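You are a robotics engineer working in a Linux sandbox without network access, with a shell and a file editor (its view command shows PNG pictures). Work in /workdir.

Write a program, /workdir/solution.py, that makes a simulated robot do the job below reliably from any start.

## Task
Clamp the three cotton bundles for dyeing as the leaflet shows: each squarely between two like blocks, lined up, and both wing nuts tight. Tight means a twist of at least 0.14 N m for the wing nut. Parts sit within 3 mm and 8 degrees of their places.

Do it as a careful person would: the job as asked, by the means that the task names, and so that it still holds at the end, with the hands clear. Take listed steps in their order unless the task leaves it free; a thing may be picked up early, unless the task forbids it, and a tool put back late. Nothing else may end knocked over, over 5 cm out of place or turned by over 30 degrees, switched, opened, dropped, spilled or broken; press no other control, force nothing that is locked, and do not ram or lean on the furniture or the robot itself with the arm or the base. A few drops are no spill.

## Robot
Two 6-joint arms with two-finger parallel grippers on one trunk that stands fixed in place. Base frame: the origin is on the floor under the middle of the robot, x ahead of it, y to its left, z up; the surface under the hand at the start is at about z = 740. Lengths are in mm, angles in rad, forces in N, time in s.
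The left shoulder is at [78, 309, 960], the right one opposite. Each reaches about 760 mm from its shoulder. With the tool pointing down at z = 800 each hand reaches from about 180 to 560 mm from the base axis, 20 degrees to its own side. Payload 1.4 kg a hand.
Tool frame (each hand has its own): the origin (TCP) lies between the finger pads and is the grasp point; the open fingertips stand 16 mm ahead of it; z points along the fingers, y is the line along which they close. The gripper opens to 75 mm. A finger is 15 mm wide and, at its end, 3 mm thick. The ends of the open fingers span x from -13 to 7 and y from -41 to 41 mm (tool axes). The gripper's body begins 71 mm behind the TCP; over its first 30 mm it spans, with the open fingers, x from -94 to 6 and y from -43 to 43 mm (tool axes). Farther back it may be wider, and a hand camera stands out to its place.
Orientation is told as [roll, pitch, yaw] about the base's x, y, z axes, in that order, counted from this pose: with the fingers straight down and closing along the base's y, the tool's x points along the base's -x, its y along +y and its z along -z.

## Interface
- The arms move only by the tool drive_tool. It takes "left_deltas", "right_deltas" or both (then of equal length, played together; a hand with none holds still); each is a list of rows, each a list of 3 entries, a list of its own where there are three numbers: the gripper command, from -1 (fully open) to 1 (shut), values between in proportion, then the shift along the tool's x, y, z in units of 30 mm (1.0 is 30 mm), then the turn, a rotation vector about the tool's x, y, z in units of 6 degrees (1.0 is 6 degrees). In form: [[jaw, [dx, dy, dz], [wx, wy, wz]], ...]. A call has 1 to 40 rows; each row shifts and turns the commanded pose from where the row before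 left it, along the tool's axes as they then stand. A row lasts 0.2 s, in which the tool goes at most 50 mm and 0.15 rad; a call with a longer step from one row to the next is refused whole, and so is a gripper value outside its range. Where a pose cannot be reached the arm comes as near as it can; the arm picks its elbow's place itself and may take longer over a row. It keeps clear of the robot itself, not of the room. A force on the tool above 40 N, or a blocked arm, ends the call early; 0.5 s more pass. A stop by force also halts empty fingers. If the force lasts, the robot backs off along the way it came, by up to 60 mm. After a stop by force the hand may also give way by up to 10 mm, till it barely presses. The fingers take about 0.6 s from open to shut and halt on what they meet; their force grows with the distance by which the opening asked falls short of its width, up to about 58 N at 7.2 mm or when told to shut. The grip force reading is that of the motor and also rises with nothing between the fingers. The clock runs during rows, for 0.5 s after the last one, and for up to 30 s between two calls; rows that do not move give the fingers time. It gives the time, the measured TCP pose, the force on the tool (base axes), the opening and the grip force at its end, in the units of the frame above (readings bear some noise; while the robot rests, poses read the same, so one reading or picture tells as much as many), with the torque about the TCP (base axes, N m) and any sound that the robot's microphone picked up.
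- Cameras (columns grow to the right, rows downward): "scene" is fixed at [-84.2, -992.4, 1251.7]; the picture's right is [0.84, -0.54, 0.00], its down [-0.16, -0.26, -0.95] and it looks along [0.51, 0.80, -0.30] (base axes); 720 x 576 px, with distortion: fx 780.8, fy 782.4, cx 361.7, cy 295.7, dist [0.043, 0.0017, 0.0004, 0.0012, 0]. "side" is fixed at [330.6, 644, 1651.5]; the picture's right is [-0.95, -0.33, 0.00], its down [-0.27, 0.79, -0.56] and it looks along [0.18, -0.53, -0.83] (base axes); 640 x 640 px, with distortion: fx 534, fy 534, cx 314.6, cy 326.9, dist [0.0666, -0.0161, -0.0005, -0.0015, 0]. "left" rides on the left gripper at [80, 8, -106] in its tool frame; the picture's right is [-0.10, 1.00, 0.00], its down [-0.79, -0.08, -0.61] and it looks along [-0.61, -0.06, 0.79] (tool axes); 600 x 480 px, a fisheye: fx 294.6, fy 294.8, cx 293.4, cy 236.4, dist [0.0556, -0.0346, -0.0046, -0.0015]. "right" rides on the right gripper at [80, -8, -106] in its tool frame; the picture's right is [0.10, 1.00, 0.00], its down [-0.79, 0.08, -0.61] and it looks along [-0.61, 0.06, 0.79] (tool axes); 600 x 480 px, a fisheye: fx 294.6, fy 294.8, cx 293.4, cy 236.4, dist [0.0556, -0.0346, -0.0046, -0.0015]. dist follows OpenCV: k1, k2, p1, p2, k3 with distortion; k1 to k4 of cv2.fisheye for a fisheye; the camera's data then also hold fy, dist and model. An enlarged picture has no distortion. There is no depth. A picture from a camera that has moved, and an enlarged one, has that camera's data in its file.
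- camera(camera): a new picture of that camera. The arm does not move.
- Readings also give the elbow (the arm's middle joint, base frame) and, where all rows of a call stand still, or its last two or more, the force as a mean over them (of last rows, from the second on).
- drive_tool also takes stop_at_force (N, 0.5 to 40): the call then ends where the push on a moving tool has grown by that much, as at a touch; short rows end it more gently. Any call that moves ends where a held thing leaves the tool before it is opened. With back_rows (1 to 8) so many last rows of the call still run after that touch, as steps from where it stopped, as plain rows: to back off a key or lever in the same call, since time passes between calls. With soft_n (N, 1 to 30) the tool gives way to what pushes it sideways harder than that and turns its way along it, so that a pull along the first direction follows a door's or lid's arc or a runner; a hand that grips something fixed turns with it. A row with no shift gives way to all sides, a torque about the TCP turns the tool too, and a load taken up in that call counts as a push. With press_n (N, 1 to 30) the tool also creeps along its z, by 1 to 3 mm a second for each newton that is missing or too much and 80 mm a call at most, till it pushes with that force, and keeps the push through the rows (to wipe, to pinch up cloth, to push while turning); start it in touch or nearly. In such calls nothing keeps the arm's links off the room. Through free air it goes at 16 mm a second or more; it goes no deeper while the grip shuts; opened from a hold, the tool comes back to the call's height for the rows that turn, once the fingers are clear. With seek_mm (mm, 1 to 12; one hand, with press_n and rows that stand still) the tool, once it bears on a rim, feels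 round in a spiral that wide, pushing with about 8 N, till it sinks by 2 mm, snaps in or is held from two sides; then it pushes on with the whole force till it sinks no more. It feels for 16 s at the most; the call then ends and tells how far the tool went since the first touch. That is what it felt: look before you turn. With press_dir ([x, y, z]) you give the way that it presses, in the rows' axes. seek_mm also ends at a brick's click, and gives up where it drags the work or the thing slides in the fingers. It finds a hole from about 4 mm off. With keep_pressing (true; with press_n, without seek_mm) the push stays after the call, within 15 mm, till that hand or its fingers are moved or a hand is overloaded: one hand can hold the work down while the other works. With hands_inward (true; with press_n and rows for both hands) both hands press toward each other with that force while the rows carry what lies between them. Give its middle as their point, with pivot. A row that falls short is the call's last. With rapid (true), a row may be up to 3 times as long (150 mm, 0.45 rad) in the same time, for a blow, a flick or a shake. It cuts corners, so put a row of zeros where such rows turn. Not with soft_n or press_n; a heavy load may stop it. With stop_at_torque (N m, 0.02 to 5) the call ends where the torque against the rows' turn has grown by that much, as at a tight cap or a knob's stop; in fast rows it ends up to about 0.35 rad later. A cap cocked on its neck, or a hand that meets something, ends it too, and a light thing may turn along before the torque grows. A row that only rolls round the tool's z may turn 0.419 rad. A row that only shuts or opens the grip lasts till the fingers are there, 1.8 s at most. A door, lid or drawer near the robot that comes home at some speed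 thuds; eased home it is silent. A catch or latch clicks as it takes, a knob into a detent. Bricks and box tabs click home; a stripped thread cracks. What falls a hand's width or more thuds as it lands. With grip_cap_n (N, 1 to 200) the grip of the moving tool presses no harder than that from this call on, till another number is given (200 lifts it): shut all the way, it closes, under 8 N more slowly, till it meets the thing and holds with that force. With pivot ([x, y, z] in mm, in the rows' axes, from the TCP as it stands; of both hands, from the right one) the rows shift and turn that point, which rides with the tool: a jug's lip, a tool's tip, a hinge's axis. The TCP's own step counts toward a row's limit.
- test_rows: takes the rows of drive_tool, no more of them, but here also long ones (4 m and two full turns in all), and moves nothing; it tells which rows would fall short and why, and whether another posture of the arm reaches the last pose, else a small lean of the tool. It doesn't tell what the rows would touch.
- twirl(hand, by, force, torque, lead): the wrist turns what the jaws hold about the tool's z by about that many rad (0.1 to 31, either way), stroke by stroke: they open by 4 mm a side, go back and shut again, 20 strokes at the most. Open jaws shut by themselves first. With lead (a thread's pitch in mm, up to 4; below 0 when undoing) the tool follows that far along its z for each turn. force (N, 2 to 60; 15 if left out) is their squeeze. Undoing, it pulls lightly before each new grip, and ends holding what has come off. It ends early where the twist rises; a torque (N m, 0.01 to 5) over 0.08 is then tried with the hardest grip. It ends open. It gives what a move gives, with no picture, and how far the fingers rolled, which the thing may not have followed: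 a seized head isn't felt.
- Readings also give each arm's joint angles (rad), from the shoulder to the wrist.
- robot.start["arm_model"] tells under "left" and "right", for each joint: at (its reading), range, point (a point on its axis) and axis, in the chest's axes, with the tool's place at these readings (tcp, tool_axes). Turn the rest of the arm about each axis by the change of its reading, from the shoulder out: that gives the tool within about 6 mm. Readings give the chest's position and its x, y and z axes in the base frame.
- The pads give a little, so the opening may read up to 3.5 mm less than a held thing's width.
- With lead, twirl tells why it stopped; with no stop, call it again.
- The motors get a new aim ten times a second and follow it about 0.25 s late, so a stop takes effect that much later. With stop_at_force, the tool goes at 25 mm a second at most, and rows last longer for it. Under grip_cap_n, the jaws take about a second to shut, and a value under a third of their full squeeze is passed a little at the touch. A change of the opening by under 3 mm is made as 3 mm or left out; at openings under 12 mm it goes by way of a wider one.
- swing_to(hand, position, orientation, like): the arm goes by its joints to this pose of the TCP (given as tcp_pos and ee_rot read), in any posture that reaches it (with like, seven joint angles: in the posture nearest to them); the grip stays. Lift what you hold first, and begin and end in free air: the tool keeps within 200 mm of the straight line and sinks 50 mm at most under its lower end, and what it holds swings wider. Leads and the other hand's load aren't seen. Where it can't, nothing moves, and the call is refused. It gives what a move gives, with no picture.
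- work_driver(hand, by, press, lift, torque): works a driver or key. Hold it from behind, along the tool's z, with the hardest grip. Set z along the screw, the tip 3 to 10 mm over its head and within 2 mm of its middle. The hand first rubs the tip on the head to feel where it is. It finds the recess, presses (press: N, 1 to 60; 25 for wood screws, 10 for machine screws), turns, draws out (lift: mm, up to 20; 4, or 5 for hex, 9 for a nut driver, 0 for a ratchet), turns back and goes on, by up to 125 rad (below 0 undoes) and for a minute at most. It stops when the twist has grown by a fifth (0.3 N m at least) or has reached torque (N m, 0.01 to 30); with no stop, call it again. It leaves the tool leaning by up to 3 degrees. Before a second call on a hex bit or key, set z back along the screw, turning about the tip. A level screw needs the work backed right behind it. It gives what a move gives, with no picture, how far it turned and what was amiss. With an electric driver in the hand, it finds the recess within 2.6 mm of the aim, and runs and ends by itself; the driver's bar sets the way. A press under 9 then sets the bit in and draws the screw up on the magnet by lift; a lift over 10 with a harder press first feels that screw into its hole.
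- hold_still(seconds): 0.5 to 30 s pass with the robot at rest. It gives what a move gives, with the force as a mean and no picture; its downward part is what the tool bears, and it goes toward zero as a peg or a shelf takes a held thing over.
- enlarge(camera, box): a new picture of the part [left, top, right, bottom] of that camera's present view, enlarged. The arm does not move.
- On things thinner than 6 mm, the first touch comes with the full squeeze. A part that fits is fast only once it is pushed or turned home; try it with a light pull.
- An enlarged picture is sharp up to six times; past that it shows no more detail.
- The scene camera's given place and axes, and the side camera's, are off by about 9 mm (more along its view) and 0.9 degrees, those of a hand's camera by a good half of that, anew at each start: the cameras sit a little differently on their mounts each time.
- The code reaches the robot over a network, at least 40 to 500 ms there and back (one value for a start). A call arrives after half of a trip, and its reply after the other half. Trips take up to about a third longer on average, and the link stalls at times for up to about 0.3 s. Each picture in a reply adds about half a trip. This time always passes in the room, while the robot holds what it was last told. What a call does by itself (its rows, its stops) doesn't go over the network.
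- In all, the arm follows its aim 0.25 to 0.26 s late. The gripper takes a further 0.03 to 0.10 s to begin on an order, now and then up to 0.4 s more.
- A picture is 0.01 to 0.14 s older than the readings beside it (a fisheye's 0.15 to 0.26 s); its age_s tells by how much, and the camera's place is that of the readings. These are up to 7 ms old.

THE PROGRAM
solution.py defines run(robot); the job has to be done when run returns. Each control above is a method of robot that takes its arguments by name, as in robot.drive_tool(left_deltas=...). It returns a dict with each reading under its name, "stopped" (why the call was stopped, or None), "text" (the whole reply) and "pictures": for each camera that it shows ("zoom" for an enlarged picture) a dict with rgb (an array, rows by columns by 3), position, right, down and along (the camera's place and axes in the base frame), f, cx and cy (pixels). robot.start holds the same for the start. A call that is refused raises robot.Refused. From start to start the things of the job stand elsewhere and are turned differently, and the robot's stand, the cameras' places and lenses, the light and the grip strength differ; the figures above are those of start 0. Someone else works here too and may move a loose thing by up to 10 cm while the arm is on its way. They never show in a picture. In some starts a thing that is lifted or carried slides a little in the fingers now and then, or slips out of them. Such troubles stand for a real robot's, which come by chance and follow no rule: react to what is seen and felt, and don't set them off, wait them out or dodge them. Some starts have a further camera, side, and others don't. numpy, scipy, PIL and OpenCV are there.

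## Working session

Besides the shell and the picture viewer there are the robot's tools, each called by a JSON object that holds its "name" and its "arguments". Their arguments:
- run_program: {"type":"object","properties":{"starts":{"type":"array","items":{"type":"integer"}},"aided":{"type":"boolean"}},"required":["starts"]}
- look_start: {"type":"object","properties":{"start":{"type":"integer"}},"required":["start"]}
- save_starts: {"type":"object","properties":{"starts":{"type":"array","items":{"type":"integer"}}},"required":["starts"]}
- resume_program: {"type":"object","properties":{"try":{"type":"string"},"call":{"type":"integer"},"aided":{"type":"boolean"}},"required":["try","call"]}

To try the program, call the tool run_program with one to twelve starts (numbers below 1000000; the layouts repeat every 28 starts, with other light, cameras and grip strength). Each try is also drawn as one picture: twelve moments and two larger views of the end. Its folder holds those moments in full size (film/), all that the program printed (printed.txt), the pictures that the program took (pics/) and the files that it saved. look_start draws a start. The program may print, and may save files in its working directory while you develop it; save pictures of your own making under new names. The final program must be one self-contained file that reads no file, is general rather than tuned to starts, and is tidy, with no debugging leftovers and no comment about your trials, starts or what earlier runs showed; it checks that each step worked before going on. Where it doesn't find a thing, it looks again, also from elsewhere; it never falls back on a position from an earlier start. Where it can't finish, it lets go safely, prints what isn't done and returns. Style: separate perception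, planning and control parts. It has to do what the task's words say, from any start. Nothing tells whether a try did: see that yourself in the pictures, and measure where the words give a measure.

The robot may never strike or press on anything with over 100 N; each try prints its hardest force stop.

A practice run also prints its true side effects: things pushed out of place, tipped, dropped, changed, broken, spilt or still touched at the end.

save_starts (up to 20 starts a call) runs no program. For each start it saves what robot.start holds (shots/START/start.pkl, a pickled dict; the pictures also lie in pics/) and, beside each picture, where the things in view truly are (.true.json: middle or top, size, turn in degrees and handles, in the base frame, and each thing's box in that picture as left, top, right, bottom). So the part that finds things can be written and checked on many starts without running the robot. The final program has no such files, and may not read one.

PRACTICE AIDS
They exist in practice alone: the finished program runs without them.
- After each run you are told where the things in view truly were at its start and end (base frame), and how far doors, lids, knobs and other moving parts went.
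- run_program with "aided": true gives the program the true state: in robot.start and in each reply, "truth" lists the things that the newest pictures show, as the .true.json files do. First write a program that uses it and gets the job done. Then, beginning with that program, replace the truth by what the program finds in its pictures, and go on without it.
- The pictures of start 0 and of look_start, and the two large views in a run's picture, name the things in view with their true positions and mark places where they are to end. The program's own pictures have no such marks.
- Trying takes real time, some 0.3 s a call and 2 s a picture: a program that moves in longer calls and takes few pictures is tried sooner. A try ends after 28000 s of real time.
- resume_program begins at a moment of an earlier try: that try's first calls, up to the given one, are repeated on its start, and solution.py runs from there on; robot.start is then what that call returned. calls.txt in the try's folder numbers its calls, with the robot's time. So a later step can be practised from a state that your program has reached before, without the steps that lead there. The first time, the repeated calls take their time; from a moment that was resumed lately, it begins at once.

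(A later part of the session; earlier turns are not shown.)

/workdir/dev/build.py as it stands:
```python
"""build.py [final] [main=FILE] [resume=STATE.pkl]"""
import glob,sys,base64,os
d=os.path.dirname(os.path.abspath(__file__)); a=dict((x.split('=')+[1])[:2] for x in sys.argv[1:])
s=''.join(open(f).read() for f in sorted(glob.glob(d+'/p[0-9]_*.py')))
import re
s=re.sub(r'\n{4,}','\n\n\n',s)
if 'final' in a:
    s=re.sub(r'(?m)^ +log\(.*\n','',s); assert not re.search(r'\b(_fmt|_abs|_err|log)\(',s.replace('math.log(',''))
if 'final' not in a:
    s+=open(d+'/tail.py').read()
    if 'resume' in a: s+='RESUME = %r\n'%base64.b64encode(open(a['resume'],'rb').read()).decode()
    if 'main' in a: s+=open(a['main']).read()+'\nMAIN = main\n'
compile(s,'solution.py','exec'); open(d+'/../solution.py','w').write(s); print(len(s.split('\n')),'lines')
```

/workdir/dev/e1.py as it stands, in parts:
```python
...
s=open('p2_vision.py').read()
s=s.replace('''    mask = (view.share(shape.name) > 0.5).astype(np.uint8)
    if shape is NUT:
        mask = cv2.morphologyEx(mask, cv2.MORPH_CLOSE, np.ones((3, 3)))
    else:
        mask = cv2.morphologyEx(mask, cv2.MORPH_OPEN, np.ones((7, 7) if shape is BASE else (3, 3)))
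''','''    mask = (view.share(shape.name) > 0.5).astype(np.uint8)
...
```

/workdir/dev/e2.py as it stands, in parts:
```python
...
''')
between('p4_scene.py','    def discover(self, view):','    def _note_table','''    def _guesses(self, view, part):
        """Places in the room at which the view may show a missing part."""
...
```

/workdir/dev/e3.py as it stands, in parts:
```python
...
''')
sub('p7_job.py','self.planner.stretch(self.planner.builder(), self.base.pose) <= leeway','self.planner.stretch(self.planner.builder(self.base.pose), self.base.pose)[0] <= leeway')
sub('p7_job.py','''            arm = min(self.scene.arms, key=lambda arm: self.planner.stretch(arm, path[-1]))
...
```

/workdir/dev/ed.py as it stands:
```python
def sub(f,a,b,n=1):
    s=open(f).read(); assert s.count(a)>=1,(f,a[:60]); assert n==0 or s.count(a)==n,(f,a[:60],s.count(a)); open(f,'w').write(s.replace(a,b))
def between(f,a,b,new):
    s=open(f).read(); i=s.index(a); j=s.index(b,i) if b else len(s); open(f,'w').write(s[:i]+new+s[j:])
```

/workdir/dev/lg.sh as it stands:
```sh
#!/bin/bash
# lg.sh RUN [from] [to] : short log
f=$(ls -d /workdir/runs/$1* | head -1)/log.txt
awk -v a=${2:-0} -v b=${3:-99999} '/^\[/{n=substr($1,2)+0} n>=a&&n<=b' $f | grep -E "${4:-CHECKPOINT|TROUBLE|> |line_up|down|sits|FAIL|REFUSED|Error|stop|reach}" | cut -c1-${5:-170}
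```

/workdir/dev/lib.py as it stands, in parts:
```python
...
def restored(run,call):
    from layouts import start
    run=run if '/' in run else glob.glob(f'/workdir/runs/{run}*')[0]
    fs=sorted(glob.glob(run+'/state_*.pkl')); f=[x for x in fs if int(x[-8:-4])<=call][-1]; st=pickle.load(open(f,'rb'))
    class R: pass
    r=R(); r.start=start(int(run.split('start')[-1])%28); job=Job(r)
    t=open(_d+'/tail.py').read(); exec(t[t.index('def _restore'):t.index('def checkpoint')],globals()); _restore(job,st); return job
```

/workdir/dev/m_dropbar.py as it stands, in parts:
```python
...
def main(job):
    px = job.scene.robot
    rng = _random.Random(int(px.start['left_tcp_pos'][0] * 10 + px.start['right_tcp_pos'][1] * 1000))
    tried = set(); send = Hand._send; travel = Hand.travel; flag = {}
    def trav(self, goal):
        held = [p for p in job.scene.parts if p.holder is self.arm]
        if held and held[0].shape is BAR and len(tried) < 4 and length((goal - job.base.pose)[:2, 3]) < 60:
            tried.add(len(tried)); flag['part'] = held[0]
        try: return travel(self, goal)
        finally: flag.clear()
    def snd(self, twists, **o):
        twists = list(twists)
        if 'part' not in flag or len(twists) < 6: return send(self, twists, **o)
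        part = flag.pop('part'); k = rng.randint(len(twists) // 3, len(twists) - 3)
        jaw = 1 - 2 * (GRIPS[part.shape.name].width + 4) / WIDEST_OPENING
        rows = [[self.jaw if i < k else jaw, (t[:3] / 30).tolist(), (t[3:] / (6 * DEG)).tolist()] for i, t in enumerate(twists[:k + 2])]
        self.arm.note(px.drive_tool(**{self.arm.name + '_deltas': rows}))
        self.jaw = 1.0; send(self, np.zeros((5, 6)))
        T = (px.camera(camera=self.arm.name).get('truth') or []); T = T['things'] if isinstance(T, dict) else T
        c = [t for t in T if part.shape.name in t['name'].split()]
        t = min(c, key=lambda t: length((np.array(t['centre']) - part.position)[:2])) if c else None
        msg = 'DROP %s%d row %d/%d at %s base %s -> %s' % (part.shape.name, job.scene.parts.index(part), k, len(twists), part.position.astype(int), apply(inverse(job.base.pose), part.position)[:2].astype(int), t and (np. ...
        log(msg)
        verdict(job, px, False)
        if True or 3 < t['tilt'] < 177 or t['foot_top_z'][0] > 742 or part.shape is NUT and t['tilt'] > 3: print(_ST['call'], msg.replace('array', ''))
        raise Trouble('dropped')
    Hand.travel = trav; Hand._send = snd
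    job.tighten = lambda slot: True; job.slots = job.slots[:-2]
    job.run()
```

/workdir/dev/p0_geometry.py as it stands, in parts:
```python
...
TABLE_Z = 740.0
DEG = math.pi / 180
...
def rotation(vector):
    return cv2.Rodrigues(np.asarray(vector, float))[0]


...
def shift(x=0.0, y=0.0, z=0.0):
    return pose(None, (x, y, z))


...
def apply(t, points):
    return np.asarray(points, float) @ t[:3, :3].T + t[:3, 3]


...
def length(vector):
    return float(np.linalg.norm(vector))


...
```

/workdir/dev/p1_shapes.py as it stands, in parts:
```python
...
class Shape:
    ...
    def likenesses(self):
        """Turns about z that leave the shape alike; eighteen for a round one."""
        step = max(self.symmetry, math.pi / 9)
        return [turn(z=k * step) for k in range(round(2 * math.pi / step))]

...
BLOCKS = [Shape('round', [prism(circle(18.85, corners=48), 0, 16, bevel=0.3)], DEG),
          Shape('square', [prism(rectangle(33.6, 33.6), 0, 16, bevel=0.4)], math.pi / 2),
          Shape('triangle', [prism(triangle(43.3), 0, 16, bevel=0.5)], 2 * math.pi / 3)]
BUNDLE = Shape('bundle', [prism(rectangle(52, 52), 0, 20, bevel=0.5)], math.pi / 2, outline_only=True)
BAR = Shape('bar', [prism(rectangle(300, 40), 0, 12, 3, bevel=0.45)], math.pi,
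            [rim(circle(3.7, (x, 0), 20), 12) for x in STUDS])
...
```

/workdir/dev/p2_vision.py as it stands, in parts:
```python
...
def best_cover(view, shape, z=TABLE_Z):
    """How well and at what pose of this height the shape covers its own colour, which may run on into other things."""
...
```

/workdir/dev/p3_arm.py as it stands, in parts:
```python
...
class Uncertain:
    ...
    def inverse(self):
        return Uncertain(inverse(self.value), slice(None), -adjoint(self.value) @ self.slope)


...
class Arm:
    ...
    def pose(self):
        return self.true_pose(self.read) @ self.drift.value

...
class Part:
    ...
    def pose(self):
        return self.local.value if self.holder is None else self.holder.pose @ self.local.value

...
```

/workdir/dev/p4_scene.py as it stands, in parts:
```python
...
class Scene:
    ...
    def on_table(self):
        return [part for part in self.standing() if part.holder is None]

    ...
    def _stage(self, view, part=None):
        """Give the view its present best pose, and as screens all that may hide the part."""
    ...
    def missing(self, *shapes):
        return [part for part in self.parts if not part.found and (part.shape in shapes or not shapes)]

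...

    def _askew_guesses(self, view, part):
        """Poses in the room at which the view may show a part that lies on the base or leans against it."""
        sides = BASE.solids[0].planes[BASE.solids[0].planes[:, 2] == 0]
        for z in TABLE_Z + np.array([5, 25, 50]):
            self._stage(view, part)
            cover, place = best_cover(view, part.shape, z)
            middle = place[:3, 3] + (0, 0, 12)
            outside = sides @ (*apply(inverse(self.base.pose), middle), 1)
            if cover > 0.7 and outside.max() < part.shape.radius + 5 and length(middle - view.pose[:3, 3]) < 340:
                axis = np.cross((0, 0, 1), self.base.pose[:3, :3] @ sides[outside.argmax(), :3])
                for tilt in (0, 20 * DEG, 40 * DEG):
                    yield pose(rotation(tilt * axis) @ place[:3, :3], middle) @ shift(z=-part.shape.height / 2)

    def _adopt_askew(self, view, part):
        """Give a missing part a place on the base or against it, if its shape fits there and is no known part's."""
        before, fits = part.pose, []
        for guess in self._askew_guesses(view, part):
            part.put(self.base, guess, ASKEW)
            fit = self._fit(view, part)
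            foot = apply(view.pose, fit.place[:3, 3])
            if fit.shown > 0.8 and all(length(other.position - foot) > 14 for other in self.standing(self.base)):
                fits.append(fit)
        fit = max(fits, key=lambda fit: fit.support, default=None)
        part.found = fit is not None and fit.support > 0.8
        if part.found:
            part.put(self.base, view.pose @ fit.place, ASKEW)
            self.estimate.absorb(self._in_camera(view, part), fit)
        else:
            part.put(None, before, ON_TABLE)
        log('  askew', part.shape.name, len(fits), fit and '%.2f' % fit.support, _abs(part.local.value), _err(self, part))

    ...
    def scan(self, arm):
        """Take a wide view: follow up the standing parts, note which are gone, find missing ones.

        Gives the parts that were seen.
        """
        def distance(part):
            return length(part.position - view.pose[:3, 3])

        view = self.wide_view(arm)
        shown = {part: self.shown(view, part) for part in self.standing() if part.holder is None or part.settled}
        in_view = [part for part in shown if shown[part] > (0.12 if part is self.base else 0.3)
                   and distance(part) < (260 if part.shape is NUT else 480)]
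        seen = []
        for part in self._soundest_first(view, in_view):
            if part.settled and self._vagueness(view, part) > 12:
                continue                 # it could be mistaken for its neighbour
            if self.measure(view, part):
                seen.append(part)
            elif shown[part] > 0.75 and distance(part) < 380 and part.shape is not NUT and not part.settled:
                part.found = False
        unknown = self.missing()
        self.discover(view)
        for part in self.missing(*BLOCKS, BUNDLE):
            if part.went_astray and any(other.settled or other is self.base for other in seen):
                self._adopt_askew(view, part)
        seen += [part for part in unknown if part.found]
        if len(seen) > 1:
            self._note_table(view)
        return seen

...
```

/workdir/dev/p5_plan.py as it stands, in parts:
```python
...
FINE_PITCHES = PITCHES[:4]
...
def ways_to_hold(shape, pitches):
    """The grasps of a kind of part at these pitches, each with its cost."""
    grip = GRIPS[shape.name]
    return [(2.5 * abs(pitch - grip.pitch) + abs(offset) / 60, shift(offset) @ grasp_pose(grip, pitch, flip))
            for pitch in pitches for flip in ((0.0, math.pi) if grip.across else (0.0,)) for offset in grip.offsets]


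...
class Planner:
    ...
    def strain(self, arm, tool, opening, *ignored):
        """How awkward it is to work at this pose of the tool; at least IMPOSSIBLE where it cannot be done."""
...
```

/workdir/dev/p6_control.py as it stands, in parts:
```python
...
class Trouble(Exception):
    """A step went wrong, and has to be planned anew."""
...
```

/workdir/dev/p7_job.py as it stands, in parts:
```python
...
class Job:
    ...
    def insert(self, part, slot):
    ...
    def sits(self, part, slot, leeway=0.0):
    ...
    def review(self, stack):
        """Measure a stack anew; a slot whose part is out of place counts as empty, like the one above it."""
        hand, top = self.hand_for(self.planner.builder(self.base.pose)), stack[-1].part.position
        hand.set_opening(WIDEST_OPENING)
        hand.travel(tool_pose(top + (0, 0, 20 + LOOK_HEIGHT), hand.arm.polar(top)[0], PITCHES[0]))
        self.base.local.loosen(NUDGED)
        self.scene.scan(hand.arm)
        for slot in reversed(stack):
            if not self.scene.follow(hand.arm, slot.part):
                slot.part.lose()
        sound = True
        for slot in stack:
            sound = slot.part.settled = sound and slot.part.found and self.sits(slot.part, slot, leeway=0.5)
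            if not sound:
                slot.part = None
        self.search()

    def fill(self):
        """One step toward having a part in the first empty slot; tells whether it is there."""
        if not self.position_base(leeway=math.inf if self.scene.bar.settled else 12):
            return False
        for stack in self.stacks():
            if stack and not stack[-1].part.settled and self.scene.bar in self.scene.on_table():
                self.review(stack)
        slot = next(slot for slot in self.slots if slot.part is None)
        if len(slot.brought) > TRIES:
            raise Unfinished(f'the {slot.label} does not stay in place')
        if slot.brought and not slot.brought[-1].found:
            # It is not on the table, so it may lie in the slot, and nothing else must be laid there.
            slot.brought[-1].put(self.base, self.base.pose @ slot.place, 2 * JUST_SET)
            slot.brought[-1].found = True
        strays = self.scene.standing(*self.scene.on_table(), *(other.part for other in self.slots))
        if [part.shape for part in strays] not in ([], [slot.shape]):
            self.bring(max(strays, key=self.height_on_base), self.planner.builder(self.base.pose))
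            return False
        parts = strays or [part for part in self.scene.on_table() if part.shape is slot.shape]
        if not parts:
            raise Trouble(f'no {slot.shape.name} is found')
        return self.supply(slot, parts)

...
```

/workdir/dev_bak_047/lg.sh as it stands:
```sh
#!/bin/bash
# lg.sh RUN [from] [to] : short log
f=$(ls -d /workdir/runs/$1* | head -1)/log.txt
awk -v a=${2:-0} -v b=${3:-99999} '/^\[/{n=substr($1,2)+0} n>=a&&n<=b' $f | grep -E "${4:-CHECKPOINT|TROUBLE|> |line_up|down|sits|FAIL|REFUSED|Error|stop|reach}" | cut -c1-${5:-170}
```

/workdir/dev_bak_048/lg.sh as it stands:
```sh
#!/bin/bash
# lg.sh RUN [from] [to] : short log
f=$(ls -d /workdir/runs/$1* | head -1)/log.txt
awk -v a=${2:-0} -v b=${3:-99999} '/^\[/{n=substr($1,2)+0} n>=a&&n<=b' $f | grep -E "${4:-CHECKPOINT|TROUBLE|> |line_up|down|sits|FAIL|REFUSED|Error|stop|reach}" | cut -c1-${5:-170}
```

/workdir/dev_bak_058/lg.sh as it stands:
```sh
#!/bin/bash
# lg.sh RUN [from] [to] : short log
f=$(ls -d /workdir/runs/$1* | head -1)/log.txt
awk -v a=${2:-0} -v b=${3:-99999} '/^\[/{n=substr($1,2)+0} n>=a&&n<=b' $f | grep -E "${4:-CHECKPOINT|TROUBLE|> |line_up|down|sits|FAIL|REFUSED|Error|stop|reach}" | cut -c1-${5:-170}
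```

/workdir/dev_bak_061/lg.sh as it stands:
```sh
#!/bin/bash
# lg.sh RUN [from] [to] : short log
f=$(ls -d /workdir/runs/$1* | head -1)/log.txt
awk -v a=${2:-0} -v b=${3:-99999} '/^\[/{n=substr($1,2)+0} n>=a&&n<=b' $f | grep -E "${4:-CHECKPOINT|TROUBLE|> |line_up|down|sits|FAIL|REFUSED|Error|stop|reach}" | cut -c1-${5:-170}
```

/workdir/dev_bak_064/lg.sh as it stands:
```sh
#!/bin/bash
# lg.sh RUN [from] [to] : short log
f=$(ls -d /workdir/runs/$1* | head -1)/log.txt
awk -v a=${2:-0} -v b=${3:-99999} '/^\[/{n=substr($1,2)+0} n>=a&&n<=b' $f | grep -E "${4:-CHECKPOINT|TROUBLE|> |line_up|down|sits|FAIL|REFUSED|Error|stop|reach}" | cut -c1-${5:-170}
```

```bash
cd /workdir/dev; for r in 281 283 289; do echo == $r; ./lg.sh 065_start$r 0 9999 "DROP|askew.* [1-9] |TROUBLE in fill|> (review|bring|supply)|sits" 110 | awk '/DROP/{p=1} p' | sed 's/onbase.*//' | head -70 | cut -c1-95 | paste - - | column -t -s$'\t' | cut -c1-200; done
```

```text
== 281
== 283
== 289bash: column: command not found
bash: column: command not found
bash: column: command not found
```

```bash
cd /workdir/dev; ./lg.sh 065_start286 95 480 "DROP|askew.* [1-9] |TROUBLE in fill|> (review|bring|supply)|sits|adopt.*OK" 190 | head -70
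```

```text
[100 186s] DROP triangle5 lower -> (array([76, 12, 24]), 0)
[100 186s] TROUBLE in fill dropped
[103 190s]   askew triangle 9 0.96 (73.6 18.2 15.3 yaw -0.6 tilt 1.6) onbase est (73.6 18.2 15.3 yaw -0.6 tilt 1.6) true (73.2 18.5 16.0 yaw -121.0 tilt 0.0) 0
[103 190s] > supply lower triangle block 
[130 234s]   sits lower triangle block (-0.0 0.0 0.4|0.1 0.5 0.0)
[130 234s] > supply bundle on the round block 
[140 263s] DROP bundle6 bundl -> (array([ -74, -100,   16]), 166)
[140 263s] TROUBLE in fill dropped
[143 267s]   askew bundle 3 0.73 (505.9 155.0 740.0 yaw -10.6 tilt 0.0) err [-63.1  17.   -6. ] -2.6
[154 312s]   adopt #240 bundle 6 OK sup 0.76 shown 1.00 d 461 (26.3 -5.5 -0.1|-0.8 1.7 -0.7) err [ 6.6 21.6 -6. ] -5.4
[154 312s] > supply bundle on the round block 
[154 312s] > bring bundle8  
[166 340s] > supply bundle on the round block 
[181 379s]   askew bundle 2 0.58 (577.9 157.2 740.0 yaw 70.3 tilt 2.0) err [ 8.9 19.2 -6. ] -11.7
[184 386s]   askew bundle 1 0.58 (577.9 157.2 740.0 yaw 70.3 tilt 2.0) err [ 8.9 19.2 -6. ] -11.7
[187 394s]   askew bundle 2 0.57 (577.9 157.2 740.0 yaw 70.3 tilt 2.0) err [ 8.9 19.2 -6. ] -11.7
[193 408s]   askew bundle 2 0.62 (577.9 157.2 740.0 yaw 70.3 tilt 2.0) err [ 8.9 19.2 -6. ] -11.7
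[196 416s]   askew bundle 2 0.58 (577.9 157.2 740.0 yaw 70.3 tilt 2.0) err [ 8.9 19.2 -6. ] -11.7
[200 425s]   askew bundle 1 0.58 (577.9 157.2 740.0 yaw 70.3 tilt 2.0) err [ 8.9 19.2 -6. ] -11.7
[201 425s]   sits bundle on the round block (1.3 -0.2 0.1|-0.6 -0.2 -0.6)
[201 425s] > supply bundle on the square block 
[201 425s] > bring bundle7  
[209 458s]   askew bundle 3 0.63 (577.9 157.2 740.0 yaw 70.3 tilt 2.0) err [ 8.9 19.2 -6. ] -11.7
[214 470s] > supply bundle on the square block 
[225 505s] DROP bundle7 bundl -> (array([-15, -93,  17]), 166)
[225 505s] TROUBLE in fill dropped
[246 583s]   askew bundle 3 0.88 (-15.8 -86.8 11.0 yaw -76.3 tilt 13.0) onbase est (-15.8 -86.8 11.0 yaw -76.3 tilt 13.0) true (-14.2 -89.4 7.0 yaw -166.0 tilt 0.0) 166
[261 638s]   askew bundle 3 0.59 (516.7 221.8 740.0 yaw 169.3 tilt 0.0) err [-54.3  25.8  -7. ] -13.7
[264 652s] > review 
[267 662s]   askew bundle 3 0.97 (-68.9 -94.5 9.2 yaw -87.5 tilt 12.5) onbase est (-68.9 -94.5 9.2 yaw -87.5 tilt 12.5) true (-71.5 -98.5 6.0 yaw -87.0 tilt 0.0) 166
[268 662s]   sits bundle on the round block (0.6 -0.8 0.4|-0.2 -0.5 -0.6)
[268 662s] > bring bundle6 
[284 701s] > supply bundle on the square block 
[310 737s]   sits bundle on the square block (0.9 -0.8 0.1|-0.1 0.8 0.1)
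[310 737s] > supply bundle on the triangle block 
[329 767s]   sits bundle on the triangle block (0.4 -1.7 0.2|0.8 0.0 -0.1)
[329 767s] > supply bundle on the triangle block 
[352 797s]   sits bundle on the triangle block (-0.4 -0.5 0.1|0.8 0.1 0.1)
[352 797s] > supply upper round block 
[362 821s] DROP round0 upper -> (array([-78,  -3,  19]), 0)
[362 821s] TROUBLE in fill dropped
[401 941s] > review 
[405 951s]   sits bundle on the round block (0.7 -0.8 0.3|0.3 -0.5 -0.4)
[442 1075s] > review 
[446 1085s]   sits bundle on the square block (0.6 -0.6 0.4|-0.1 2.1 0.3)
```

```bash
cd /workdir/dev; ./lg.sh 065_start286 362 999 "DROP|askew.* [1-9] |TROUBLE in fill|> (review|bring|supply)|sits|adopt.*round" 130 | head -50; for r in 281 283 289; do echo == $r; ./lg.sh 065_start$r 0 9999 "DROP|askew.* [1-9] |TROUBLE in fill|> (review|bring|supply)|sits" 100 | awk '/DROP/{p=1} p' | sed 's/onbase.*//; s/ block//; s/ on the//; s/ [0-9]*s\]/]/' | grep -v "dropped" | tr '\n' ';' | cut -c1-2600; echo; done
```

```text
[362 821s] DROP round0 upper -> (array([-78,  -3,  19]), 0)
[362 821s] TROUBLE in fill dropped
[401 941s] > review 
[405 951s]   sits bundle on the round block (0.7 -0.8 0.3|0.3 -0.5 -0.4)
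[442 1075s] > review 
[446 1085s]   sits bundle on the square block (0.6 -0.6 0.4|-0.1 2.1 0.3)
[483 1210s] > review 
[487 1219s]   sits bundle on the triangle block (-1.1 -0.2 0.1|0.4 0.4 -0.2)
[524 1345s] > supply upper round block 
[530 1359s] TROUBLE in fill the round is not where it was
[567 1481s] > supply upper round block 
[573 1496s] TROUBLE in fill the round is not where it was
[610 1619s] > supply upper round block 
[616 1636s] TROUBLE in fill the round is not where it was
[618 1640s]   adopt #818 round 0 OK sup 0.91 shown 0.80 d 429 (3.1 1.2 6.4|1.3 1.4 0.8) err [  5.2   1.  -12. ] 0.3
[655 1781s] > supply upper round block 
[678 1823s]   sits upper round block (1.0 -0.1 -0.0|-0.1 0.1 -0.1)
[678 1823s] > supply upper square block 
[702 1862s]   sits upper square block (1.6 -0.7 0.0|0.0 -0.2 -0.4)
[702 1862s] > supply upper square block 
[725 1894s]   sits upper square block (-0.4 0.2 0.0|0.0 -0.0 0.6)
[725 1894s] > supply upper triangle block 
[759 1943s]   sits upper triangle block (0.7 0.1 0.0|-0.0 -0.1 0.2)
== 281
[249] DROP bundle6 bundl -> (array([ 81, -91,  11]), 180);[252] > review ;[255]   sits bundle round (-0.9 -0.1 0.2|0.4 -0.2 0.5);[255] > review ;[258]   sits bundle square (-0.0 -0.2 -0.0|0.1 0.4 -0.1);[258] > supply bundle triangle ;[277]   sits bundle triangle (-0.4 -0.5 -0.0|0.1 0.0 0.3);[277] > supply upper round ;[277] > bring round3  ;[290] > supply upper round ;[310]   sits upper round (-0.3 1.5 -0.0|0.1 -0.0 0.4);[310] > supply upper round ;[333]   sits upper round (0.1 0.3 -0.0|0.0 -0.0 -0.2);[333] > supply upper square ;[333] > bring square4  ;[348] > supply upper square ;[361] DROP square4 upper -> (array([ 0,  1, 20]), 0);[391] > review ;[395]   sits bundle round (-0.9 0.0 0.6|1.0 -0.1 0.3);[395]   sits upper round (0.2 0.2 0.0|-0.1 0.1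 -0.2);[395] > review ;[398]   sits bundle square (0.1 -0.4 0.1|0.2 0.3 -0.1);[398] > review ;[401]   sits bundle triangle (0.8 -0.9 0.1|1.9 0.4 0.4);[401] > supply upper square ;[423]   sits upper square (-1.3 -0.3 0.0|-0.0 -0.4 0.6);[423] > supply upper square ;[443]   sits upper square (-0.3 0.0 0.0|-0.0 -0.4 0.0);[443] > supply upper triangle ;[443] > bring triangle2  ;[456] > supply upper triangle ;[482]   sits upper triangle (0.2 0.1 -0.0|0.1 0.3 0.2);

== 283
[66] DROP square1 lower -> (array([-18,  78,   7]), 180);[69] > supply lower square ;[89]   sits lower square (0.7 0.2 0.7|0.6 0.3 -0.5);[89] > supply lower triangle ;[118]   sits lower triangle (0.1 -0.9 1.7|-0.3 -0.4 -0.5);[118] > supply bundle round ;[120] TROUBLE in fill the bundle has moved;[120] > supply bundle round ;[120] > bring bundle7  ;[133] > supply bundle round ;[144] DROP bundle7 bundl -> (array([ -56, -102,   10]), 180);[147] > supply bundle round ;[166]   sits bundle round (0.3 -1.2 0.0|0.8 0.1 0.3);[166] > supply bundle square ;[166] > bring bundle8  ;[179] > supply bundle square ;[190] DROP bundle8 bundl -> (array([  3, -46,  22]), 36);[193]   askew bundle 6 0.96 (9.0 -36.9 15.8 yaw -89.7 tilt 35.4) ;[193] > review ;[196]   sits bundle round (0.9 -1.4 0.2|1.8 -0.3 1.0);[196] > supply bundle square ;[216]   sits bundle square (0.2 0.1 0.0|0.1 -0.1 -0.0);[216] > supply bundle triangle ;[216] > bring bundle6  ;[228] > supply bundle triangle ;[238] DROP bundle6 bundl -> (array([ 61, -98,   9]), 180);[241] > review ;[244]   sits bundle round (1.3 -1.5 0.1|1.4 -0.8 1.2);[244] > review ;[247]   sits bundle square (0.1 -0.3 -0.0|0.9 -1.0 0.5);[247] > supply bundle round ;[279]   sits bundle round (0.3 -1.6 0.1|0.8 0.1 0.0);[279] > supply bundle round ;[299]   sits bundle round (0.3 -1.2 0.1|0.7 0.2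 0.0);[299] > supply bundle triangle ;[321]   sits bundle triangle (0.5 -0.4 -0.0|0.7 0.1 0.3);[321] > supply upper round ;[343]   sits upper round (-0.2 -0.1 0.0|0.0 -0.1 0.1);[343] > supply upper square ;[343] > bring square4  ;[355] > supply upper square ;[365] DROP square4 upper -> (array([-5, -3, 19]), 180);[368] > review ;[372]   sits bundle round (0.5 -0.8 0.1|1.7 -1.0 0.8);[372]   sits upper round (-0.6 0.3 0.0|0.3 -0.3 0.1);[372] > review ;[375]   sits bundle square (0.3 -0.2 0.6|1.0 -0.9 0.2);[375] > review ;[378]   sits bundle triangle (1.7 -0.4 0.4|0.5 0.3 0.5);[378] > supply upper square ;[409]   sits upper square (0.2 0.0 0.0|-0.1 0.0 -0.4);[409] > supply upper triangle ;[431]   sits upper triangle (0.6 -0.9 0.0|0.0 0.0 -0.3);[431] > supply upper triangle ;[472]   sits upper triangle (0.8 1.1 0.0|0.0 0.0 -0.2);[472] > supply upper triangle ;[492]   sits upper triangle (0.5 0.4 0.0|0.0 0.0 0.0);

== 289
[29] DROP round3 lower -> (array([-98, -30,  23]), 0);[34]   askew round 9 0.93 (-97.9 -31.0 19.9 yaw -52.6 tilt 1.4) ;[34] > supply lower round ;[56]   sits lower round (0.2 0.5 0.0|-0.1 0.8 -0.0);[56] > supply lower square ;[83]   sits lower square (-0.5 0.5 1.3|0.2 0.8 -0.4);[83] > supply lower triangle ;[112]   sits lower triangle (0.7 1.2 1.8|-0.4 0.0 0.1);[112] > supply bundle round ;[122] DROP bundle6 bundl -> (array([-56,  93,   8]), 180);[125] > supply bundle round ;[147]   sits bundle round (0.8 0.1 0.1|-0.0 0.1 0.1);[147] > supply bundle square ;[169]   sits bundle square (-0.6 -0.3 0.0|-0.3 -0.1 0.1);[169] > supply bundle triangle ;[169] > bring bundle8  ;[182] > supply bundle triangle ;[193] DROP bundle8 bundl -> (array([ 84, -53,  19]), 23);[196]   askew bundle 9 0.96 (80.0 -49.8 9.8 yaw -1.1 tilt 22.7) ;[196] > review ;[199]   sits bundle round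 (1.2 -0.7 0.3|-0.7 -0.1 0.2);[199] > review ;[202]   sits bundle square (-0.6 0.3 0.4|0.3 -0.2 0.3);[202] > supply bundle triangle ;[243]   sits bundle triangle (1.0 0.8 0.0|0.0 -0.1 -0.5);[243] > supply upper round ;[262]   sits upper round (0.1 -0.6 0.0|-0.1 0.2 -0.2);[262] > supply upper square ;[293]   sits upper square (-0.1 -0.4 0.0|-0.2 0.1 -1.0);[293] > supply upper triangle ;[303] DROP triangle5 upper -> (array([83, -7, 20]), 0);[327] > review ;[332]   sits bundle round (1.0 -0.6 0.7|-0.5 0.1 0.1);[332]   sits upper round (-0.4 -0.4 0.3|-0.3 0.5 -0.2);[332] > review ;[336]   sits bundle square (-0.8 0.2 0.3|0.4 -0.1 0.1);[336]   sits upper square (-0.5 -0.5 0.0|0.0 0.1 -0.8);[336] > review ;[339]   sits bundle triangle (0.3 1.8 0.5|-0.2 -1.8 -0.4);[339] > supply bundle triangle ;[362]   sits bundle triangle (-0.2 0.7 -0.0|0.1 -0.1 0.0);[362] > supply upper triangle ;[402]   sits upper triangle (0.9 -0.4 0.0|0.0 0.0 -0.0);
```

```bash
cd /workdir/dev; export OMP_NUM_THREADS=1 OPENBLAS_NUM_THREADS=1; cat > /tmp/e.py <<'EOF'
import sys; sys.path.insert(0,'/workdir/dev')
from ed import *
f='p4_scene.py'
between(f,'    def _askew_guesses(','    def _adopt_askew(','''    def _nearest_side(self, point):
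        """How far the point lies outside the nearest part on the table, seen from above, and in which direction."""
        options = []
        for other in self.on_table():
            planes = other.shape.solids[0].planes
            sides = planes[np.abs(planes[:, 2]) < 0.9]
            outside = sides @ (*apply(inverse(other.pose), point), 1)
            options.append((outside.max(), other.pose[:3, :3] @ sides[outside.argmax(), :3]))
        return min(options, key=lambda option: option[0])

    def _askew_guesses(self, view, part):
        """Poses in the room at which the view may show a part that lies on another one or leans against it."""
        for z in TABLE_Z + np.array([5, 25, 50]):
            self._stage(view, part)
            cover, place = best_cover(view, part.shape, z)
            middle = place[:3, 3] + (0, 0, 12)
            distance, outward = self._nearest_side(middle)
            if cover > 0.7 and distance < part.shape.radius + 5 and length(middle - view.pose[:3, 3]) < 450:
                for tilt in (0, 20 * DEG, 40 * DEG):
                    turned = rotation(tilt * np.cross((0, 0, 1), outward)) @ place[:3, :3]
                    yield pose(turned, middle) @ shift(z=-part.shape.height / 2)

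''')
sub(f,'''"""Give a missing part a place on the base or against it, if its shape fits there and is no known part's."""''','''"""Search for a missing part that does not lie flat on the table; it is then reckoned with the base."""''')
sub(f,'''        for part in self.missing(*BLOCKS, BUNDLE):
            if part.went_astray and any(other.settled or other is self.base for other in seen):
''','''        for part in self.missing(*BLOCKS, BUNDLE, BAR):
            if part.went_astray and seen and self.base.found:
''')
f='p7_job.py'
between(f,'        sound = True\n','    def fill(self):','''        sound, gone = True, not all(slot.part.found for slot in stack)
        for slot in stack:
            sound = slot.part.settled = sound and slot.part.found and self.sits(slot.part, slot, leeway=0.5)
            if not sound:
                slot.part = None
        if gone:
            raise Trouble('a stack has been knocked down')

''')
sub('m_dropbar.py','job.slots = job.slots[:-2]','job.slots = job.slots[:-2]')
EOF
python /tmp/e.py; python build.py main=m_dropbar.py; awk 'length>120' p[0-9]_*.py | grep -v "log("
```

```text
2544 lines
```

{"name": "run_program", "arguments": {"starts": [257,259,261,273], "aided": true}}

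```text
start 257: the program ran to its end; ended at 791 s after 423 calls; force stops 0; side effects: none; picture: runs/066_start257/film.png
truly, at the start (base frame, mm): dye clamp base middle [361.0, 117.0, 784.0], turned -116.0 degrees; round resist block middle [311.0, 328.0, 748.0], turned -59.0 degrees; round resist block middle [478.0, 478.0, 748.0], turned -82.0 degrees; folded cotton bundle middle [477.0, -81.0, 750.0], turned -86.0 degrees; square resist block middle [288.0, 395.0, 748.0], turned -84.0 degrees; square resist block middle [401.0, 486.0, 748.0], turned -80.0 degrees; folded cotton bundle middle [392.0, -142.0, 750.0], turned -109.0 degrees; triangle resist block middle [323.0, 502.0, 748.0], turned 93.0 degrees; triangle resist block middle [374.0, 329.0, 748.0], turned -84.0 degrees; folded cotton bundle middle [535.0, -304.0, 750.0], turned -95.0 degrees; clamp bar middle [531.0, 146.0, 746.0], turned 99.0 degrees; wing nut middle [324.0, -123.0, 750.0], turned -108.0 degrees; wing nut middle [415.0, -236.0, 750.0], turned -37.0 degrees
truly, at the end (base frame, mm): dye clamp base middle [363.0, 117.0, 784.0], turned -116.0 degrees; round resist block middle [396.0, 186.0, 760.0], turned -161.0 degrees; round resist block middle [395.0, 185.0, 796.0], turned -123.0 degrees; folded cotton bundle middle [329.0, 48.0, 778.0], turned -26.0 degrees; square resist block middle [343.0, 124.0, 796.0], turned 178.0 degrees; square resist block middle [362.0, 117.0, 760.0], turned -116.0 degrees; folded cotton bundle middle [396.0, 186.0, 778.0], turned -26.0 degrees; triangle resist block middle [325.0, 56.0, 796.0], turned 4.0 degrees; triangle resist block middle [321.0, 46.0, 760.0], turned 124.0 degrees; folded cotton bundle middle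 [361.0, 118.0, 778.0], turned -26.0 degrees; clamp bar middle [408.0, 106.0, 793.0], turned -90.0 degrees; wing nut middle [324.0, -123.0, 750.0], turned -108.0 degrees; wing nut middle [415.0, -236.0, 750.0], turned -37.0 degrees; centre medallion middle [355.0, -715.0, 744.0], turned -90.0 degrees; red fabric petal middle [301.0, -815.0, 746.0], turned -88.0 degrees
291 DROP bar9 row 9/15 at [366 117 859] base [-3  2] -> (([457,  64, 746]), 0)
374 DROP bar9 row 18/34 at [397  97 858] base [ 1 37] -> (([416, 108, 790]), 17)
390 DROP bar9 row 5/16 at [380 120 848] base [-11  13] -> (([408, 106, 793]), 18)
Stopped: no way to move the bar.
Not done: the bar is not in place; the upper triangle block is not tight; the bar is not tight.
ro(-0 -1|0) sq(0 -1|0) tr(1 1|0) bu(-0 -1|0) bu(-0 -2|0) bu(1 -0|0) ro(1 -1|0) sq(2 -21|24) tr(1 -0|0)
calls 423 sim 790.8 cpu 184 missing []

start 259: the program ran to its end; ended at 1607 s after 816 calls; force stops 0; side effects: none; picture: runs/066_start259/film.png
truly, at the start (base frame, mm): dye clamp base middle [445.0, 219.0, 784.0], turned 77.0 degrees; round resist block middle [299.0, 427.0, 748.0], turned -97.0 degrees; round resist block middle [449.0, 488.0, 748.0], turned -133.0 degrees; folded cotton bundle middle [539.0, -17.0, 750.0], turned -28.0 degrees; square resist block middle [270.0, 492.0, 748.0], turned -49.0 degrees; square resist block middle [501.0, 591.0, 748.0], turned 49.0 degrees; folded cotton bundle middle [450.0, -48.0, 750.0], turned -62.0 degrees; triangle resist block middle [421.0, 618.0, 748.0], turned -56.0 degrees; triangle resist block middle [364.0, 425.0, 748.0], turned -73.0 degrees; folded cotton bundle middle [438.0, -232.0, 750.0], turned -90.0 degrees; clamp bar middle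 [581.0, 341.0, 746.0], turned -93.0 degrees; wing nut middle [369.0, -64.0, 750.0], turned -64.0 degrees; wing nut middle [319.0, -66.0, 750.0], turned -71.0 degrees
truly, at the end (base frame, mm): dye clamp base middle [444.0, 219.0, 784.0], turned 77.0 degrees; round resist block middle [426.0, 145.0, 796.0], turned -151.0 degrees; round resist block middle [426.0, 145.0, 760.0], turned -103.0 degrees; folded cotton bundle middle [445.0, 219.0, 778.0], turned 167.0 degrees; square resist block middle [446.0, 218.0, 796.0], turned -16.0 degrees; square resist block middle [444.0, 219.0, 760.0], turned -14.0 degrees; folded cotton bundle middle [427.0, 146.0, 778.0], turned -103.0 degrees; triangle resist block middle [469.0, 297.0, 760.0], turned -43.0 degrees; triangle resist block middle [459.0, 292.0, 796.0], turned 77.0 degrees; folded cotton bundle middle [462.0, 293.0, 778.0], turned 165.0 degrees; clamp bar middle [445.0, 219.0, 810.0], turned 76.0 degrees; wing nut middle [369.0, -64.0, 750.0], turned -64.0 degrees; wing nut middle [319.0, -66.0, 750.0], turned -71.0 degrees; centre medallion middle [355.0, -665.0, 744.0], turned -90.0 degrees; red fabric petal middle [301.0, -765.0, 746.0], turned -88.0 degrees; blue fabric petal middle [406.0, -766.0, 746.0], turned -79.0 degrees
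215 DROP bar9 row 8/15 at [443 218 860] base [ 1 -1] -> (([548, 222, 746]), 180)
450 DROP bar9 row 27/34 at [445 223 859] base [ 5 -1] -> (([555, 208, 746]), 180)
532 DROP bar9 row 6/13 at [444 222 860] base [ 3 -2] -> (([532, 200, 746]), 0)
687 DROP bar9 row 30/36 at [443 225 859] base [ 6 -1] -> (([336, 243, 746]), 180)
Not done: the upper triangle block is not tight; the bar is not tight.
ro(-0 1|-0) sq(0 0|-1) tr(0 0|-0) bu(1 0|0) bu(0 -1|0) bu(0 -1|-2) ro(-0 1|-0) sq(-1 -2|-3) tr(-1 -0|0) ba(0 -1|-1)
calls 816 sim 1606.7 cpu 260 missing []

start 261: the program ran to its end; ended at 1364 s after 720 calls; force stops 0; side effects: none; picture: runs/066_start261/film.png
truly, at the start (base frame, mm): dye clamp base middle [384.0, 201.0, 784.0], turned 53.0 degrees; round resist block middle [352.0, 422.0, 748.0], turned -126.0 degrees; round resist block middle [492.0, 451.0, 748.0], turned -138.0 degrees; folded cotton bundle middle [440.0, -50.0, 750.0], turned 139.0 degrees; square resist block middle [336.0, 491.0, 748.0], turned -49.0 degrees; square resist block middle [418.0, 604.0, 748.0], turned 114.0 degrees; folded cotton bundle middle [529.0, -31.0, 750.0], turned 41.0 degrees; triangle resist block middle [258.0, 567.0, 748.0], turned -71.0 degrees; triangle resist block middle [419.0, 416.0, 748.0], turned -177.0 degrees; folded cotton bundle middle [536.0, -197.0, 750.0], turned 27.0 degrees; clamp bar middle [570.0, 184.0, 746.0], turned -78.0 degrees; wing nut middle [279.0, -34.0, 750.0], turned -114.0 degrees; wing nut middle [341.0, -63.0, 750.0], turned -85.0 degrees
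truly, at the end (base frame, mm): dye clamp base middle [384.0, 201.0, 784.0], turned 53.0 degrees; round resist block middle [338.0, 140.0, 796.0], turned -163.0 degrees; round resist block middle [337.0, 140.0, 760.0], turned -125.0 degrees; folded cotton bundle middle [430.0, 261.0, 778.0], turned -127.0 degrees; square resist block middle [384.0, 200.0, 760.0], turned -128.0 degrees; square resist block middle [384.0, 200.0, 796.0], turned -128.0 degrees; folded cotton bundle middle [383.0, 201.0, 778.0], turned 52.0 degrees; triangle resist block middle [439.0, 259.0, 760.0], turned -68.0 degrees; triangle resist block middle [438.0, 260.0, 796.0], turned -67.0 degrees; folded cotton bundle middle [338.0, 140.0, 778.0], turned 53.0 degrees; clamp bar middle [384.0, 201.0, 810.0], turned 53.0 degrees; wing nut middle [279.0, -34.0, 750.0], turned -114.0 degrees; wing nut middle [341.0, -63.0, 750.0], turned -85.0 degrees; centre medallion middle [355.0, -665.0, 744.0], turned -90.0 degrees; red fabric petal middle [301.0, -765.0, 746.0], turned -88.0 degrees; blue fabric petal middle [406.0, -766.0, 746.0], turned -79.0 degrees
275 DROP bar9 row 22/30 at [381 201 860] base [3 2] -> (([447, 197, 784]), 15)
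290 DROP bar9 row 9/16 at [380 200 860] base [2 2] -> (([443, 176, 746]), 0)
603 DROP bar9 row 9/12 at [412 169 832] base [ -2 -42] -> (([446, 145, 746]), 0)
631 DROP bar9 row 7/12 at [382 201 858] base [4 1] -> (([387, 206, 833]), 0)
Not done: the upper triangle block is not tight; the bar is not tight.
ro(-1 1|0) sq(-1 -1|-1) tr(-2 -2|-1) bu(-0 0|0) bu(-1 1|-1) bu(-0 -1|0) ro(-0 0|-0) sq(-1 -1|-1) tr(-2 -0|0) ba(0 -0|0)
calls 720 sim 1364.1 cpu 357 missing []

start 273: the program ran to its end; ended at 1355 s after 710 calls; force stops 0; side effects: none; picture: runs/066_start273/film.png
truly, at the start (base frame, mm): dye clamp base middle [363.0, 205.0, 784.0], turned -81.0 degrees; round resist block middle [304.0, 409.0, 748.0], turned 117.0 degrees; round resist block middle [406.0, 547.0, 748.0], turned -23.0 degrees; folded cotton bundle middle [386.0, 5.0, 750.0], turned -101.0 degrees; square resist block middle [272.0, 519.0, 748.0], turned 111.0 degrees; square resist block middle [514.0, 560.0, 748.0], turned -133.0 degrees; folded cotton bundle middle [418.0, -101.0, 750.0], turned -79.0 degrees; triangle resist block middle [456.0, 649.0, 748.0], turned -36.0 degrees; triangle resist block middle [421.0, 445.0, 748.0], turned -55.0 degrees; folded cotton bundle middle [533.0, -161.0, 750.0], turned -105.0 degrees; clamp bar middle [524.0, 73.0, 746.0], turned 90.0 degrees; wing nut middle [277.0, -48.0, 750.0], turned -101.0 degrees; wing nut middle [341.0, -73.0, 750.0], turned -63.0 degrees
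truly, at the end (base frame, mm): dye clamp base middle [363.0, 205.0, 784.0], turned -81.0 degrees; round resist block middle [352.0, 280.0, 796.0], turned 116.0 degrees; round resist block middle [352.0, 280.0, 760.0], turned -125.0 degrees; folded cotton bundle middle [351.0, 280.0, 778.0], turned -81.0 degrees; square resist block middle [363.0, 204.0, 796.0], turned 99.0 degrees; square resist block middle [363.0, 205.0, 760.0], turned -172.0 degrees; folded cotton bundle middle [363.0, 205.0, 778.0], turned -82.0 degrees; triangle resist block middle [369.0, 123.0, 760.0], turned 159.0 degrees; triangle resist block middle [377.0, 131.0, 796.0], turned -82.0 degrees; folded cotton bundle middle [374.0, 131.0, 778.0], turned 9.0 degrees; clamp bar middle [364.0, 206.0, 810.0], turned -81.0 degrees; wing nut middle [277.0, -48.0, 750.0], turned -101.0 degrees; wing nut middle [341.0, -73.0, 750.0], turned -63.0 degrees; centre medallion middle [355.0, -615.0, 744.0], turned -90.0 degrees; red fabric petal middle [301.0, -715.0, 746.0], turned -88.0 degrees; blue fabric petal middle [406.0, -716.0, 746.0], turned -79.0 degrees
302 DROP bar9 row 6/16 at [404 177 838] base [33 38] -> (([440, 152, 746]), 0)
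408 DROP bar9 row 32/35 at [359 205 853] base [ 0 -2] -> (([296, 193, 746]), 0)
530 DROP bar9 row 7/12 at [362 205 858] base [0 1] -> (([368, 207, 819]), 6)
585 DROP bar9 row 5/10 at [350 214 859] base [-1  2] -> (([258, 201, 746]), 180)
Not done: the upper triangle block is not tight; the bar is not tight.
ro(0 1|-0) sq(-0 0|-1) tr(1 0|0) bu(0 -0|0) bu(-0 0|-1) bu(-1 -1|0) ro(0 1|0) sq(1 -0|0) tr(-1 0|-1) ba(-1 1|0)
calls 710 sim 1354.6 cpu 346 missing []
```

```bash
cd /workdir/dev; export OMP_NUM_THREADS=1 OPENBLAS_NUM_THREADS=1; ./lg.sh 066_start257 374 410 "DROP|askew.* [1-9] |TROUBLE in fill|> (review|bring|supply)|sits" 170 | head -16; cat > /tmp/t.py <<'EOF'
import sys; sys.path.insert(0,'/workdir/dev')
from lib import *
job=restored('066_start257',400); s=job.scene; P=job.planner; bar=s.bar
print(bar.holder is s.base, bar.local.value)
for arm in s.arms[:1]:
  for cost,g in ways_to_hold(BAR,FINE_PITCHES):
    print(np.array([P.strain(arm,bar.pose@l@g,62,bar) for l in BAR.likenesses()]),end='')
EOF
python /tmp/t.py
```

```text
[374 621s] TROUBLE in fill dropped
[377 627s]   askew bar 9 0.94 (-17.0 51.1 44.6 yaw -137.8 tilt 17.3) onbase est (-17.0 51.1 44.6 yaw -137.8 tilt 17.3) true (-15.1 51.6 44.0 yaw 42.0 tilt 0.0) 17
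[377 627s] > supply bar 
[389 671s] DROP bar9 row 5/16 at [380 120 848] base [-11  13] -> (array([408, 106, 793]), 18)
[390 671s] TROUBLE in fill dropped
[396 688s]   askew bar 9 0.93 (-11.9 45.4 46.2 yaw -154.3 tilt 18.3) onbase est (-11.9 45.4 46.2 yaw -154.3 tilt 18.3) true (-9.8 45.3 47.0 yaw 26.0 tilt 0.0) 18
[396 688s] > supply bar 
[396 688s] > bring bar9  
[396 688s] TROUBLE in fill no way to move the bar
[396 688s] > supply bar 
[396 688s] > bring bar9  
[396 688s] TROUBLE in fill no way to move the bar
[403 724s] > supply bar 
[403 724s] > bring bar9  
[403 724s] TROUBLE in fill no way to move the bar
[403 724s] > supply bar 
True [[ -0.86   0.43   0.29 -11.86]
 [ -0.41  -0.9    0.12  45.37]
 [  0.31  -0.02   0.95  46.24]
 [  0.     0.     0.     1.  ]]
[228.3  107.64][233.7  104.94][222.35 103.84][216.49 107.82][222.37 104.58][210.13 104.02][240.56 107.4 ][245.42 103.27][235.13 103.59][206.39 107.67][212.69 106.53][104.64 200.57]
```

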